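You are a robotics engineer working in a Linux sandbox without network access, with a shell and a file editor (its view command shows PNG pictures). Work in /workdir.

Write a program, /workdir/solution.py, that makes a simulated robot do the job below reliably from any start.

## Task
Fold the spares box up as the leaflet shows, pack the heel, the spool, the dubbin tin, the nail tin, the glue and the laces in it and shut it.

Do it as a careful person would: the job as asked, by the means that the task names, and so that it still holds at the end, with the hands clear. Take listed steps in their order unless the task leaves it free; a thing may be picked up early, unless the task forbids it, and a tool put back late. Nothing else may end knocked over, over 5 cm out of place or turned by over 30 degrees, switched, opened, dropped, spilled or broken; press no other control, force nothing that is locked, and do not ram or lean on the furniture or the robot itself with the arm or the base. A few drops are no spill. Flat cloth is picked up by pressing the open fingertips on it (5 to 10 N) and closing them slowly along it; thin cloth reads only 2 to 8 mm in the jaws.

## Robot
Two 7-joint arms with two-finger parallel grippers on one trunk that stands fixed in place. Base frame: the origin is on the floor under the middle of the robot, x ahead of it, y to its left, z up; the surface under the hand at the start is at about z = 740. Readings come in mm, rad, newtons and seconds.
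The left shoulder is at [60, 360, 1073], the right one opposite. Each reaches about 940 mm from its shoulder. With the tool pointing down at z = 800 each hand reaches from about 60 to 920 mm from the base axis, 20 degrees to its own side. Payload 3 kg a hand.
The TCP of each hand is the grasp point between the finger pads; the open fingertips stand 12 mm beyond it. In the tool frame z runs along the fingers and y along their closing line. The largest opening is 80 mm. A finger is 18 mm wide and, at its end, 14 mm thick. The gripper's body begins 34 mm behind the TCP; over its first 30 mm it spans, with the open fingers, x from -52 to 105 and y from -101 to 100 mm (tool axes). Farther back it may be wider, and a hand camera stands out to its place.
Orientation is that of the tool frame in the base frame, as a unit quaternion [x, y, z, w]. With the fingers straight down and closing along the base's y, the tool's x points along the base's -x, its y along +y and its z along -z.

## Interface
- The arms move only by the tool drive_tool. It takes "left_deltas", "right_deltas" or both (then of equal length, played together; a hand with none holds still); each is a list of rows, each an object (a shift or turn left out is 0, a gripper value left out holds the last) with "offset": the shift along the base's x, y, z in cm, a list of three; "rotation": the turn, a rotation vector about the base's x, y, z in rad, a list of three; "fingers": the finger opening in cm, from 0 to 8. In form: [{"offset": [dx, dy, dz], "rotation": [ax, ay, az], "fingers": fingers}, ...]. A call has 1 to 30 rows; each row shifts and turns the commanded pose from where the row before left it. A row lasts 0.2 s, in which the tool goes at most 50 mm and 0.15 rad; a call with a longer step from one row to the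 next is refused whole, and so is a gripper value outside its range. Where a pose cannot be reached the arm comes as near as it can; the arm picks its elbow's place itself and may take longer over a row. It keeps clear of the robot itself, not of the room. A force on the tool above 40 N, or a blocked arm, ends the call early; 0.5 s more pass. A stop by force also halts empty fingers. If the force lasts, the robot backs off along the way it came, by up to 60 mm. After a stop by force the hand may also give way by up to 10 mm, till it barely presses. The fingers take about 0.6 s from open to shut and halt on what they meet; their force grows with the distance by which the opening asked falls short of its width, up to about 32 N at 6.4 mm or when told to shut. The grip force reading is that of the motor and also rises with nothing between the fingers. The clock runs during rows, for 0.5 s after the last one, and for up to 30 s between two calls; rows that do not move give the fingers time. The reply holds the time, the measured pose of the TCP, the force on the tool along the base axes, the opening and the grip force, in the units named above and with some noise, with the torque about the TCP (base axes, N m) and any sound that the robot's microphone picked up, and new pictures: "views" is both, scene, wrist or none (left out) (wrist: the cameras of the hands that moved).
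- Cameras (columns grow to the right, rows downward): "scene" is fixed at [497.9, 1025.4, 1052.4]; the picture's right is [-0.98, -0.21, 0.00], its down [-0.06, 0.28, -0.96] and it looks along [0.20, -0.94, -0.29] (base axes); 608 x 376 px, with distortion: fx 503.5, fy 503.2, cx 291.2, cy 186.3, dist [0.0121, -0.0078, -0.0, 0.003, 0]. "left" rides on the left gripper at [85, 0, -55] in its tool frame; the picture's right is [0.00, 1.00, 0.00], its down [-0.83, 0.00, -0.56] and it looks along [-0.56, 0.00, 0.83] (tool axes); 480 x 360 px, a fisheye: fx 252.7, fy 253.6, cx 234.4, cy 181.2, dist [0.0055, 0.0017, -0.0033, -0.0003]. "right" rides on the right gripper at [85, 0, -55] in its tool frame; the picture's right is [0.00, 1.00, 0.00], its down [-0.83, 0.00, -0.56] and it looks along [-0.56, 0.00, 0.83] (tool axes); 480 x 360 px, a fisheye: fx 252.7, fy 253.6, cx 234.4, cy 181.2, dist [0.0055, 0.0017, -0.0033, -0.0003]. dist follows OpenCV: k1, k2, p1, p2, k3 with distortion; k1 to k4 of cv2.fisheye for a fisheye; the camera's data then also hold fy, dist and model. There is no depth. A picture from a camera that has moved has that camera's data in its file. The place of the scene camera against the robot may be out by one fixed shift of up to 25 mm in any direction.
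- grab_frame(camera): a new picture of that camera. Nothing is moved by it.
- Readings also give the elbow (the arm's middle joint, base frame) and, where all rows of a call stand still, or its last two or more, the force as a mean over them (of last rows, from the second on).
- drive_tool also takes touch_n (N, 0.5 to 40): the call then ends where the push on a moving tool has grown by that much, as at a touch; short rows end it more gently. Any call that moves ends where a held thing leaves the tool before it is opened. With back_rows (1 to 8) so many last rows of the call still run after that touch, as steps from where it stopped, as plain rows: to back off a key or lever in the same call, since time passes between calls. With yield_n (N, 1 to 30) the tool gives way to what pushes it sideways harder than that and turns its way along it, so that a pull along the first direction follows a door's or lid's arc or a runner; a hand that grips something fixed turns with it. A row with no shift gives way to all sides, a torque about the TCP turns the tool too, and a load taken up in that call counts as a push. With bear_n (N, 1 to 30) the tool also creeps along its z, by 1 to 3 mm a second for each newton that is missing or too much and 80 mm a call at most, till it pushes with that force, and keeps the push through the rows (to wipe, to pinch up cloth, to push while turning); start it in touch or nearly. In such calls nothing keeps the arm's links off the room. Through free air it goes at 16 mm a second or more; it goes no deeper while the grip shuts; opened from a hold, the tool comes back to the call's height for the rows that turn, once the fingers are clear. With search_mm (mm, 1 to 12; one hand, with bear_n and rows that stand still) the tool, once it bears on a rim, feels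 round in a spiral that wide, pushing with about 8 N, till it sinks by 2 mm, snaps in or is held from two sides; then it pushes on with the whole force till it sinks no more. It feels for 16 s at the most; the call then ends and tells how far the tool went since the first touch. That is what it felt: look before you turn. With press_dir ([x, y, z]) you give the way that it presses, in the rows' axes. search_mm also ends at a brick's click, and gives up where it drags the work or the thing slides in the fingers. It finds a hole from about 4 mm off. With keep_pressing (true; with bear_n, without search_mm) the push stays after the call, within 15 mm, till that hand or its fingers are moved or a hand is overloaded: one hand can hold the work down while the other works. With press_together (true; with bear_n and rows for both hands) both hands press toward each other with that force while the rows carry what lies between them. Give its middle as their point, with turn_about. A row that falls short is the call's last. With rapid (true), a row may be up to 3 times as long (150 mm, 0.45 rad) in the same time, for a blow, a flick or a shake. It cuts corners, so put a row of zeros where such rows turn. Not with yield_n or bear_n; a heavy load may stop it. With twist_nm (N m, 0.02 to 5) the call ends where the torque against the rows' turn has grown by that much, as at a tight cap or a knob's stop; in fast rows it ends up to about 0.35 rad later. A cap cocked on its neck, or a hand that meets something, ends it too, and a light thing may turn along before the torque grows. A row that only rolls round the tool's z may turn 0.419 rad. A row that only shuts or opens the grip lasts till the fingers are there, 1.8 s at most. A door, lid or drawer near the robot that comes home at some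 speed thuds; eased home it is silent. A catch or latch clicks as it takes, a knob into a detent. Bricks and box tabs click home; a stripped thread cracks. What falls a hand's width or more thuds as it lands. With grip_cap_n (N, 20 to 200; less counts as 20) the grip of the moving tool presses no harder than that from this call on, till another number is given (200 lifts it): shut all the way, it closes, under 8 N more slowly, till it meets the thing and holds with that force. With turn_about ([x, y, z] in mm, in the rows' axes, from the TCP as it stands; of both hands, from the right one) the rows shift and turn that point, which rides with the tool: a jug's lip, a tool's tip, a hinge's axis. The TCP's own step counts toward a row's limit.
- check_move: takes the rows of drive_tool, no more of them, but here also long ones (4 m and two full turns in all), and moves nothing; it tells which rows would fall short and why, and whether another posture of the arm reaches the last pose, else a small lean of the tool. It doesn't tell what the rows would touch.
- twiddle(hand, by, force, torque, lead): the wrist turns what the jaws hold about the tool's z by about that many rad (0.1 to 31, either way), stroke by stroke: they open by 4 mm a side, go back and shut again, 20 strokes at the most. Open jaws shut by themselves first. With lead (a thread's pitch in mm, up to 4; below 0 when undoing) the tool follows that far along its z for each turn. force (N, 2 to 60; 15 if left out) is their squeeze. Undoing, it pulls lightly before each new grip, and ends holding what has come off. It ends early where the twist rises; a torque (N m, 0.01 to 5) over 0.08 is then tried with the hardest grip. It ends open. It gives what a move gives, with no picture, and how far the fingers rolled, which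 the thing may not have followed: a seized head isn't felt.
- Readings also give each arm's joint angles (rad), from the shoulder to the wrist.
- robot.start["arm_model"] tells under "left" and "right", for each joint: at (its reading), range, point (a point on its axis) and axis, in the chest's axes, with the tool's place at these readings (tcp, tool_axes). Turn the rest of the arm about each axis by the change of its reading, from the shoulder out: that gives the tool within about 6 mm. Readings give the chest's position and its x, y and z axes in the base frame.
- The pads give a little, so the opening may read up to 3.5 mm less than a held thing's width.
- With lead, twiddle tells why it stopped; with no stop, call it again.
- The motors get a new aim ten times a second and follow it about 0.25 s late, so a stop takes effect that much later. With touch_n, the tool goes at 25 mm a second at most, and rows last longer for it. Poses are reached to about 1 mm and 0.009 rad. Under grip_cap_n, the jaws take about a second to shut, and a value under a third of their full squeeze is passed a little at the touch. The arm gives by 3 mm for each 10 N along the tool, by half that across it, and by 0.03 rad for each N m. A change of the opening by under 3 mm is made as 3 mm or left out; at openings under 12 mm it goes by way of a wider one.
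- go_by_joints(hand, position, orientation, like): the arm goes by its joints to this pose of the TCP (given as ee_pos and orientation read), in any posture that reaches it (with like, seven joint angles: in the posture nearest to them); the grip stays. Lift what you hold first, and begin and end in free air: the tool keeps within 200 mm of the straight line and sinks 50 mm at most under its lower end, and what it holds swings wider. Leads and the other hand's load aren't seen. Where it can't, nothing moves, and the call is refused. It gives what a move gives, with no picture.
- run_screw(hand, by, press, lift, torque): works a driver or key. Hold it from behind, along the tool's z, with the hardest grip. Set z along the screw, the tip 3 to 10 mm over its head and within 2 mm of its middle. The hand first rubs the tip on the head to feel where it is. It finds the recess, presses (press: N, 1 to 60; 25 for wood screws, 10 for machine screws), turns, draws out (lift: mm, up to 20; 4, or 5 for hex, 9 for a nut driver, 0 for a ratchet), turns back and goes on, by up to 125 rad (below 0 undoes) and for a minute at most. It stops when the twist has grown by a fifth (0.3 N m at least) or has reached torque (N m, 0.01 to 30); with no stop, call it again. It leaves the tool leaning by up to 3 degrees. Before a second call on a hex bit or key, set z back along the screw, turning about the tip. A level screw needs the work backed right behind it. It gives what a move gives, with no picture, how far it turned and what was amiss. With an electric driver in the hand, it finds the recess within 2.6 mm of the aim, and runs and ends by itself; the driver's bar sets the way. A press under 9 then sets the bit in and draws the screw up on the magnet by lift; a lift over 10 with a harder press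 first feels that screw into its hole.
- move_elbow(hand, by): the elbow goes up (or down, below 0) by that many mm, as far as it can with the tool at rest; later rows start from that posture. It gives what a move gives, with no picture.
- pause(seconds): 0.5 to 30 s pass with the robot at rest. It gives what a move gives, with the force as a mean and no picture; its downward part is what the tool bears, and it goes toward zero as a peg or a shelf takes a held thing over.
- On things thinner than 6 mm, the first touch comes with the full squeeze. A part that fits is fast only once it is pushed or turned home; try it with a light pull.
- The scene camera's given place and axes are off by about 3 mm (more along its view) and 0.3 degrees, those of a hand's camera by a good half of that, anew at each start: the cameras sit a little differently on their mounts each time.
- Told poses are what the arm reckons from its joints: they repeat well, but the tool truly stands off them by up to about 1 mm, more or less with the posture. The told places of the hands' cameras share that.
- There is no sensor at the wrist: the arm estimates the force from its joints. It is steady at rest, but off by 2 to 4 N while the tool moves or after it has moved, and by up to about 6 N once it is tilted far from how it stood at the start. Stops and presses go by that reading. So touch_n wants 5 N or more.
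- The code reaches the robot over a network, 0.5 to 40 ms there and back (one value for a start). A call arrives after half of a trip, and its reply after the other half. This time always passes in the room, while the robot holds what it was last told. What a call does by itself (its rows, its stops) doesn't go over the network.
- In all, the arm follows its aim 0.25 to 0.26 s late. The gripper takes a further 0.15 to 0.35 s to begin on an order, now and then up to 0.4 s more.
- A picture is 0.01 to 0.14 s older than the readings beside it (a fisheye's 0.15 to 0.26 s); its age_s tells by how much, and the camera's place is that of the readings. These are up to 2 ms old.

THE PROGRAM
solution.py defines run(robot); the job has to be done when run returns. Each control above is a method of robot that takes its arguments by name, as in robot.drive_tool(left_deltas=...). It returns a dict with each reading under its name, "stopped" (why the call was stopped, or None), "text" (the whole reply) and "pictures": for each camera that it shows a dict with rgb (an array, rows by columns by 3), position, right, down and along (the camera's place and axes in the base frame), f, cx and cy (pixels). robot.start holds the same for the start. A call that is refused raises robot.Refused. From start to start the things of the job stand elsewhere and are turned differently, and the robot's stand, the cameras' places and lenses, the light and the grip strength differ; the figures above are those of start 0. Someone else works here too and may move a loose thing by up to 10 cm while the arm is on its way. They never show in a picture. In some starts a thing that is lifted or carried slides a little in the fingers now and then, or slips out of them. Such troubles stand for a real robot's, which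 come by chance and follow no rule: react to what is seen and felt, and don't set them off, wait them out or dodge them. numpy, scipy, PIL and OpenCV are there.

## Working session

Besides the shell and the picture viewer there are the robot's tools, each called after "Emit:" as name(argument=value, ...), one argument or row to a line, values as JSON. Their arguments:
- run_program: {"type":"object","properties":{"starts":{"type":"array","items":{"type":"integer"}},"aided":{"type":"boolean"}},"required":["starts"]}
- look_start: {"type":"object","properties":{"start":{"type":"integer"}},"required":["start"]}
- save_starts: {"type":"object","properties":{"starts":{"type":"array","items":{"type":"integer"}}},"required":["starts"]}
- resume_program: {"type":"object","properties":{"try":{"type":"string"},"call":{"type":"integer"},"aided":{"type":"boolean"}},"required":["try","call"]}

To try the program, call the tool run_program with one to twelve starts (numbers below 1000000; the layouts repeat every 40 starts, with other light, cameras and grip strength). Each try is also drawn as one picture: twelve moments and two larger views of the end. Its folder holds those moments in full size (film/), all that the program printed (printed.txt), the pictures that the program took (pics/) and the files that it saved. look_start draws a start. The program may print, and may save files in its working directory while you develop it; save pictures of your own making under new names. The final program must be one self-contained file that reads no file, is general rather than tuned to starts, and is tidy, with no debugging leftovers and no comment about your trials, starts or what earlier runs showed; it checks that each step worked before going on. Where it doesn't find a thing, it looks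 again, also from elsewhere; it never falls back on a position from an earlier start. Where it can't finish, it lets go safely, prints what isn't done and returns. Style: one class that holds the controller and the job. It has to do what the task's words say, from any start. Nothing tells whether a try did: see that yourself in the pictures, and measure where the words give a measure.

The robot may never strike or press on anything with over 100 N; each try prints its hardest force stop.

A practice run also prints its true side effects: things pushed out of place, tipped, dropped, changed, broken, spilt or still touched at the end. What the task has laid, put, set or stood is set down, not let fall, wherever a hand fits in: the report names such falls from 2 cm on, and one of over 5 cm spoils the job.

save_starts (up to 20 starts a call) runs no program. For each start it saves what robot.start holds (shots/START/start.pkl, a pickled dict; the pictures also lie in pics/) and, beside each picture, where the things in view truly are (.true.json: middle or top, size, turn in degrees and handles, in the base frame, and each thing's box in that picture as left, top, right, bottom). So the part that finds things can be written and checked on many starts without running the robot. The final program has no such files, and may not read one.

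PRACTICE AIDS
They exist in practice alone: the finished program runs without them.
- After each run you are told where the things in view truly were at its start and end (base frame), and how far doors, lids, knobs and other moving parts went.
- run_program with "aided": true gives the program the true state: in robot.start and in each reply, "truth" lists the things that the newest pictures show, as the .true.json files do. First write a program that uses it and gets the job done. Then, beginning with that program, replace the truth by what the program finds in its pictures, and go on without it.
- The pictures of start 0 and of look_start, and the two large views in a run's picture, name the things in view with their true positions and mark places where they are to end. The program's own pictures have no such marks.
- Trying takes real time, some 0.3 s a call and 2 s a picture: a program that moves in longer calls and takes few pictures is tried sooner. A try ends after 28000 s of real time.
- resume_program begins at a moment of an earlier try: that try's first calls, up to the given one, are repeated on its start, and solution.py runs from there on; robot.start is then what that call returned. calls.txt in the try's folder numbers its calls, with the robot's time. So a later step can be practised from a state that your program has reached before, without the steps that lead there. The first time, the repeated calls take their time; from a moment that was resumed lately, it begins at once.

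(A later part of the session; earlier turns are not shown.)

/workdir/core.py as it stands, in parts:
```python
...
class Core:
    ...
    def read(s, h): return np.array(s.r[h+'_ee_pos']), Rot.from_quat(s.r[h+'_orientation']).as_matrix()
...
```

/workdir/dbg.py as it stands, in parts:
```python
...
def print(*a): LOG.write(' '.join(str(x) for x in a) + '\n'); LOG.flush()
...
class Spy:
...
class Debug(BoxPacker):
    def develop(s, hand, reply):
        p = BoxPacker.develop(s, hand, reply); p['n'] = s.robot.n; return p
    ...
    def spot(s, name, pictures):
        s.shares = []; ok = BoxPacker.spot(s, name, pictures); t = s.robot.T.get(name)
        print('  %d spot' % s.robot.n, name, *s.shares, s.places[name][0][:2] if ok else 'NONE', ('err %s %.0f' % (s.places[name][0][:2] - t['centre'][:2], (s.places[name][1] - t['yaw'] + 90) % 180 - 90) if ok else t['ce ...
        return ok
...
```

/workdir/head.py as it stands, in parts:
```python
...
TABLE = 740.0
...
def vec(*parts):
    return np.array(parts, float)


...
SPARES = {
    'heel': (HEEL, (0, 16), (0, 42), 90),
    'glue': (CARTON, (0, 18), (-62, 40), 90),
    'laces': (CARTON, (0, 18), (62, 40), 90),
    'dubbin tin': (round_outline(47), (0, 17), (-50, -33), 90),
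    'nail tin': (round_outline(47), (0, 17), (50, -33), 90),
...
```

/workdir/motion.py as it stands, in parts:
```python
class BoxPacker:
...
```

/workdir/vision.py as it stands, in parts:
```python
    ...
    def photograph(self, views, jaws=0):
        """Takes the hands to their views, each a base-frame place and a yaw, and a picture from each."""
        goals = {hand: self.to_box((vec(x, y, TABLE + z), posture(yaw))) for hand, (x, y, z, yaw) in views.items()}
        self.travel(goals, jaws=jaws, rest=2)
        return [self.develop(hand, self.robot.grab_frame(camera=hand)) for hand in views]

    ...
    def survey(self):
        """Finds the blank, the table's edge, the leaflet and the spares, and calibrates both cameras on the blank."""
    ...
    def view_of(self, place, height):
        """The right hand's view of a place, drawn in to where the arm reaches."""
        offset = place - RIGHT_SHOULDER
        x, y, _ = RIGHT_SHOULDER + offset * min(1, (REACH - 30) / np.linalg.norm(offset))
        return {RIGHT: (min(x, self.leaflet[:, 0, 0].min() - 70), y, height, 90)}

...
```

```bash
cd /workdir && cat dbg.py build.sh t4.py lib.py
```

```text
# ---- practice only ----
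import sys, time, pickle, traceback
np.set_printoptions(precision=1, suppress=True, linewidth=200)
LOG = open('log.txt', 'w')
def print(*a): LOG.write(' '.join(str(x) for x in a) + '\n'); LOG.flush()
NAMES = {n: 'spares box ' + {'flap': 'lid flap'}.get(n, n.replace('near', 'left').replace('far', 'right').replace('wing', 'lid wing')) for n in CREASES}
def short(n): return ''.join(w[0] for w in n.split()).upper() + ('l' if n == 'flap' else '')
class Spy:
    def __init__(s, robot): s.r = robot; s.start = robot.start; s.Refused = robot.Refused; s.T = {}; s.n = 0; s.note(robot.start); s.last = robot.start
    def note(s, r):
        for t in r.get('truth', []): s.T[t['name']] = dict(t, n=s.n)
        return r
    def grab_frame(s, **k): s.n += 1; return s.note(s.r.grab_frame(**k))
    def drive_tool(s, **k):
        s.n += 1; r = s.last = s.r.drive_tool(**k)
        f = sys._getframe(1)
        while f.f_code.co_name in ('drive', 'move', 'shift', 'stay', 'travel', 'press', 'release', 'carry'): f = f.f_back
        stop = r['stopped'] or ''
        TR.write('%d %.0f %s:%d %s %s %s\n' % (s.n, r['time_s'], f.f_code.co_name, f.f_lineno, ' | '.join('%s %s F%s w%.1f' % (h[0], s.job.to_box((np.array(r[h + '_ee_pos']), np.eye(3)))[0], (s.job.axes.T @ r[h + '_ft_force']).round(), r[h + '_width']) for h in SIDE if h + '_deltas' in k), stop[:90], r.get('heard') or '')); TR.flush()
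        if stop and 'as was asked' not in stop: print('  STOP call', s.n, f.f_code.co_name, stop[:120])
        if r.get('heard'): print('  heard', r['heard'], f.f_code.co_name)
        return r
TR = open('trace.txt', 'w')
class Debug(BoxPacker):
    def develop(s, hand, reply):
        p = BoxPacker.develop(s, hand, reply); p['n'] = s.robot.n; return p
    def save(s):
        pickle.dump({k: v for k, v in s.__dict__.items() if k not in ('robot', 'reading', 'clutter')}, open('state_%03d.pkl' % s.robot.n, 'wb'))
    def adopt(s, shape, misses):
        ok = BoxPacker.adopt(s, shape, misses); T = s.robot.T; b = T.get('spares box')
        txt = ' '.join('%s=%.0f' % (short(n), shape[n]) + ('(%.0f)' % T[NAMES[n]]['now'] if T.get(NAMES[n], {'n': -9})['n'] >= s.robot.n - 1 else '') for n in CREASES if abs(shape[n]) > 4 or abs(T.get(NAMES[n], {}).get('now', 0)) > 4)
        print('%d %.0fs' % (s.robot.n, s.reading['time_s']), 'box' if ok else 'REJECT', '%.0f %.0f %.1f' % (shape['x'], shape['y'], shape['yaw']), 'err %.1f %.1f %.1f' % (shape['x'] - b['centre'][0], shape['y'] - b['centre'][1], shape['yaw'] - b['yaw']) if b else '', 'n%d m%.2f' % (len(misses), np.median(abs(misses))), txt)
        s.save(); return ok
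    def map_table(s, *a):
        BoxPacker.map_table(s, *a); l = s.robot.T.get('leaflet')
        print('edge', s.table_edge, 'leaflet', s.leaflet[:, 0, 0].min(), l and (l['centre'][0] - 96, l['yaw']), 'mount', s.mount[LEFT], s.mount[RIGHT])
        cv2.imwrite('clutter.png', s.clutter.astype(np.uint8) * 255)
    def find(s, name, picture, height=1.5):
        r = BoxPacker.find(s, name, picture, height); s.shares = getattr(s, 'shares', []) + ['%.2f' % r[0]]; return r
    def spot(s, name, pictures):
        s.shares = []; ok = BoxPacker.spot(s, name, pictures); t = s.robot.T.get(name)
        print('  %d spot' % s.robot.n, name, *s.shares, s.places[name][0][:2] if ok else 'NONE', ('err %s %.0f' % (s.places[name][0][:2] - t['centre'][:2], (s.places[name][1] - t['yaw'] + 90) % 180 - 90) if ok else t['centre']) if t else '')
        return ok
    def step(s, what, *a):
        print('STEP', what, s.robot.n); return BoxPacker.step(s, what, *a)
    def withdraw(s):
        print('  withdraw', s.robot.n, repr(sys.exc_info()[1])[:110]); BoxPacker.withdraw(s)
def run(robot):
    spy = Spy(robot); job = spy.job = Debug(spy)
    try: job.run()
    except Exception: print(traceback.format_exc())
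    print('END %.0fs cpu %.0fs' % (job.reading['time_s'], time.process_time()))
#!/bin/sh
# build.sh [extra.py ...] : solution.py = parts (+ practice files)
cat head.py motion.py vision.py job.py "$@" > solution.py && python3 -m py_compile solution.py && wc -l solution.py
import pickle,time,sys
from lib import truth
exec(open('head.py').read()+open('motion.py').read()+open('vision.py').read()+open('job.py').read())
np.set_printoptions(precision=1,suppress=True,linewidth=200)
class R: pass
out={n:[] for n in SPARES}
for i in range(40):
    r=R(); r.start=st=pickle.load(open(f'shots/{i}/start.pkl','rb')); b=BoxPacker(r); T=truth(i)
    P=[b.develop(h,st) for h in (LEFT,RIGHT)]; b.adopt(*b.refine(P,b.first_guess(P),[],True))
    try: b.map_table(*P)
    except Exception as e: print(i,repr(e)); continue
    t=time.time(); msg=[]
    for n in SPARES:
        s,p,y=min((b.find(n,p) for p in P),key=lambda f:f[0])
        if s<.25: b.places[n]=p,y
        e=np.linalg.norm(p[:2]-T[n]['centre'][:2]) if p is not None else 999; ey=(y-T[n]['yaw']+90)%180-90
        if s>.2 or e>6 or (n in('heel','glue','laces') and abs(ey)>5): msg.append('%s %.2f e%.0f y%.0f %s'%(n,s,e,ey,T[n]['centre'][:2]))
    print(i,b.table_edge,b.leaflet[:,0,0].min(),T.get('leaflet',{'centre':[96]})['centre'][0]-96,msg)
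print(time.time()-t)
import numpy as np, cv2, json, glob, pickle
from PIL import Image
def load(path):
    c = json.load(open(path.replace('.png', '.json')))
    for k in ('position','right','down','along','dist'): c[k] = np.array(c[k], float)
    c['rgb'] = np.array(Image.open(path).convert('RGB'))
    return c
def project(c, P):
    d = np.asarray(P, float) - c['position']
    x, y, z = d @ c['right'], d @ c['down'], d @ c['along']
    k = c['dist']
    if c['model'] == 'fisheye':
        r = np.hypot(x, y); t = np.arctan2(r, z); t2 = t*t
        s = t*(1+t2*(k[0]+t2*(k[1]+t2*(k[2]+t2*k[3]))))/np.maximum(r, 1e-9)
        u, v = x*s, y*s
        bad = t > 1.2
    else:
        zz = np.maximum(z, 1e-6); a, b = x/zz, y/zz; r2 = a*a+b*b
        g = 1+r2*(k[0]+r2*(k[1]+r2*k[4]))
        u = a*g+2*k[2]*a*b+k[3]*(r2+2*a*a); v = b*g+k[2]*(r2+2*b*b)+2*k[3]*a*b
        bad = (z <= 0) | (r2 > 1.5)
    out = np.stack([c['f']*u+c['cx'], c['fy']*v+c['cy']], -1)
    out[bad] = -1000
    return out
def ortho(c, centre, yaw, xr, yr, z, s=2):
    xs = np.arange(xr[0], xr[1], 1/s); ys = np.arange(yr[1], yr[0], -1/s)
    X, Y = np.meshgrid(xs, ys); cs, sn = np.cos(yaw), np.sin(yaw)
    P = np.stack([centre[0]+cs*X-sn*Y, centre[1]+sn*X+cs*Y, np.full_like(X, z)], -1)
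    uv = project(c, P).astype(np.float32)
    return cv2.remap(c['rgb'], uv[..., 0], uv[..., 1], cv2.INTER_CUBIC)
def grid(im, xr, yr, s, step=10):
    im = im.copy()
    for x in range(int(np.ceil(xr[0]/step))*step, xr[1], step):
        u = int((x-xr[0])*s); cv2.line(im, (u, 0), (u, 8), (255,255,0), 1)
        if x % (2*step) == 0: cv2.putText(im, str(x), (u-10, 20), 0, .35, (255,255,0), 1)
        for y in range(int(np.ceil(yr[0]/step))*step, yr[1], step):
            v = int((yr[1]-y)*s)
            if 0 <= v < im.shape[0] and u < im.shape[1]: im[v, u] = (0, 0, 255)
    for y in range(int(np.ceil(yr[0]/step))*step, yr[1], step):
        v = int((yr[1]-y)*s); cv2.line(im, (0, v), (8, v), (255,255,0), 1)
        if y % (2*step) == 0: cv2.putText(im, str(y), (10, v+4), 0, .35, (255,255,0), 1)
    return im
def truth(i):
    T={}
    for f in glob.glob(f'shots/{i}/pics/*.true.json'):
        t=json.load(open(f))
        for x in (t if isinstance(t,list) else t['things']): T[x['name']]=x
    return T
```

```bash
cd /workdir && ls runs | tail -5; ls runs/$(ls runs | tail -1); nproc; free -g; cat last.sh lg.sh sheet.py; cat shots/30/pics/000_right.true.json | head -c 2500
```

```text
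050_start30
051_start30
052_start30
053_start30
054_start30
calls.txt
film
film.png
log.txt
pics
printed.txt
solution.py
2
               total        used        free      shared  buff/cache   available
Mem:               3           0           3           0           0           3
Swap:              0           0           0
#!/bin/sh
d=$(ls -d runs/* | tail -${1:-1}); for x in $d; do echo $x; cat $x/log.txt | cut -c1-${2:-230}; done
#!/bin/sh
# lg.sh run [tail] : short log
cat runs/$1_*/log.txt | grep -v "^  q\|^frame\| 78 \| 40 \| up \| 35 \| 50 \| 70 \| 85 \| off \|edge\|under" | sed 's/ [lr]-\?[0-9]*,-\?[0-9]*,-\?[0-9.]* F/ F/g' | cut -c1-190 | tail -${2:-40}; tail -qn1 runs/$1_*/calls.txt; date
import sys,glob,cv2,numpy as np
# sheet.py run idx,idx,.. x0 y0 x1 y1 scale
d=sorted(glob.glob(f'runs/{int(sys.argv[1]):03d}_*'))[0]; fs=sorted(glob.glob(d+'/film/*.png'))
x0,y0,x1,y1=map(int,sys.argv[3:7]); k=float(sys.argv[7]); out=[]
for i in map(int,sys.argv[2].split(',')):
    a=cv2.resize(cv2.imread(fs[i])[y0:y1,x0:x1],None,fx=k,fy=k,interpolation=cv2.INTER_CUBIC); cv2.putText(a,fs[i].split('/')[-1],(4,14),0,.5,(0,255,255)); out.append(a)
cv2.imwrite('v/a.png',np.hstack(out))
{"time_s": 0.0, "things": [{"name": "spares box", "centre": [512.0, 126.0, 741.0], "size": [223.0, 173.0, 3.0], "yaw": 11.0, "tilt": 0, "foot_top_z": [740.0, 743.0], "box": [407, -13, 520, 148]}, {"name": "heel", "centre": [706.0, -129.0, 748.0], "size": [53.0, 50.0, 16.0], "yaw": -102.0, "tilt": 0, "foot_top_z": [740.0, 756.0], "box": [343, 144, 377, 175]}, {"name": "spares box inside", "top": [512.0, 127.0, 743.0], "size": [196.0, 136.0], "yaw": 11.0}, {"name": "spool", "centre": [673.0, -286.0, 751.0], "size": [36.0, 36.0, 22.0], "yaw": -104.0, "tilt": 0, "foot_top_z": [740.0, 762.0], "box":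 [267, 129, 293, 156]}, {"name": "dubbin tin", "centre": [553.0, -304.0, 748.0], "size": [47.0, 47.0, 17.0], "yaw": 21.0, "tilt": 0, "foot_top_z": [740.0, 757.0], "box": [256, 50, 291, 84]}, {"name": "nail tin", "centre": [582.0, -145.0, 748.0], "size": [47.0, 47.0, 17.0], "yaw": -157.0, "tilt": 0, "foot_top_z": [740.0, 757.0], "box": [352, 76, 385, 111]}, {"name": "glue", "centre": [404.0, -170.0, 749.0], "size": [60.0, 30.0, 18.0], "yaw": -44.0, "tilt": 0, "foot_top_z": [740.0, 758.0], "box": [333, -47, 397, 11]}, {"name": "laces", "centre": [547.0, -221.0, 749.0], "size": [60.0, 30.0, 18.0], "yaw": -9.0, "tilt": 0, "foot_top_z": [740.0, 758.0], "box": [309, 44, 349, 91]}, {"name": "spares box right side", "centre": [648.0, 152.0, 741.0], "moves": "turns", "axis": [0.19, -0.98, 0.0], "pivot": [622.0, 147.0, 741.0], "now": 0.0, "shut_open": [90.0, 0.0], "box": [435, 117, 490, 161]}, {"name": "spares box back wall", "centre": [491.0, 237.0, 741.0], "moves": "turns", "axis": [0.98, 0.19, 0.0], "pivot": [496.0, 211.0, 741.0], "now": -0.0, "shut_open": [90.0, 0.0], "box": [464, 23, 519, 136]}, {"name": "spares box right back ear", "centre": [627.0, 262.0, 741.0], "handles": [[618.0, 284.0, 741.0]], "moves": "turns", "axis": [0.98, 0.19, 0.0], "pivot": [633.0, 234.0, 741.0], "now": 0.0, "shut_open": [90.0, 0.0], "box": [481, 123, 502, 150]}, {"name": "spares box front wall", "centre": [534.0, 15.0, 741.0], "moves": "turns", "axis": [-0.98, -0.19, 0.0], "pivot": [529.0, 41.0, 741.0], "now": -0.0, "shut_open": [90.0, 0.0], "box": [395, 0, 477, 144]}, {"name": "spares box right front ear", "centre": [669.0, 41.0, 741.0], "handles": [[669.0, 18.0, 741.0]], "moves": "turns", "axis": [-0.98, -0.19, 0.0], "pivot": [664.0, 70.0, 741.0], "now": -0.0, "shut_open": [90.0, 0.0], "box":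 [417, 131, 444, 159]}, {"name": "spares box wall top", "centre": [539.0, -15.0, 741.0], "moves": "
```

View /workdir/start0/pics/000_scene.png

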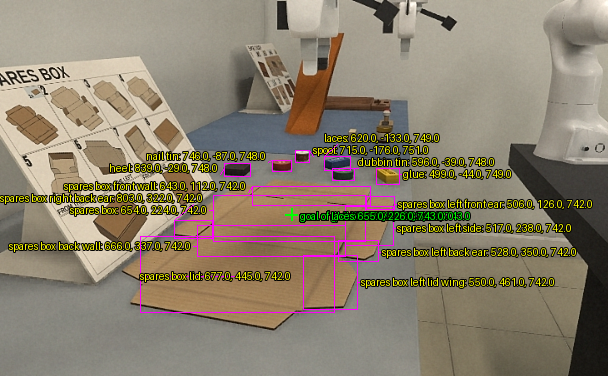

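```bash
cd /workdir && ls runs/054_start30/pics | head; ls runs/050_start30/pics | head -20; cat runs/054_start30/calls.txt | tail -3 | cut -c1-300; du -sh runs; df -h . | tail -1
```

```text
308_scene.json
308_scene.png
313_scene.json
313_scene.png
315_scene.json
315_scene.png
316_right.json
316_right.png
318_scene.json
318_scene.png
210_scene.json
210_scene.png
211_scene.json
211_scene.png
215_scene.json
215_scene.png
217_scene.json
217_scene.png
220_left.json
220_left.png
222_scene.json
222_scene.png
224_scene.json
224_scene.png
226_scene.json
226_scene.png
228_scene.json
228_scene.png
232_scene.json
232_scene.png
324 510.4 s pause
325 510.4 s grab_frame
326 510.4 s grab_frame
447M	runs
/dev/vda        252G  2.0G   80G   3% /
```

```bash
cd /workdir && python3 - <<'E'
s=open('dbg.py').read()
s=s.replace("""        p = BoxPacker.develop(s, hand, reply); p['n'] = s.robot.n; return p""","""        p = BoxPacker.develop(s, hand, reply); p['n'] = s.robot.n
        with open('pics.pkl', 'ab') as f: pickle.dump((s.robot.n, hand, s.reading[hand + '_width'], reply['pictures'][hand], dict(s.robot.T), sys._getframe(3).f_code.co_name), f)
        return p""")
open('dbg.py','w').write(s)
open('sv.py','w').write('''
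def run(robot):
    spy = Spy(robot); job = spy.job = Debug(spy)
    try:
        job.survey()
        for name in SPARES:
            t = spy.T.get(name)
            if t: job.spot(name, job.photograph(job.view_of(vec(*t['centre'][:2], TABLE), 130), jaws=80))
    except Exception: print(traceback.format_exc())
    print('END %.0fs cpu %.0fs' % (job.reading['time_s'], time.process_time()))
''')
E
./build.sh dbg.py sv.py
```

```text
1136 solution.py
```

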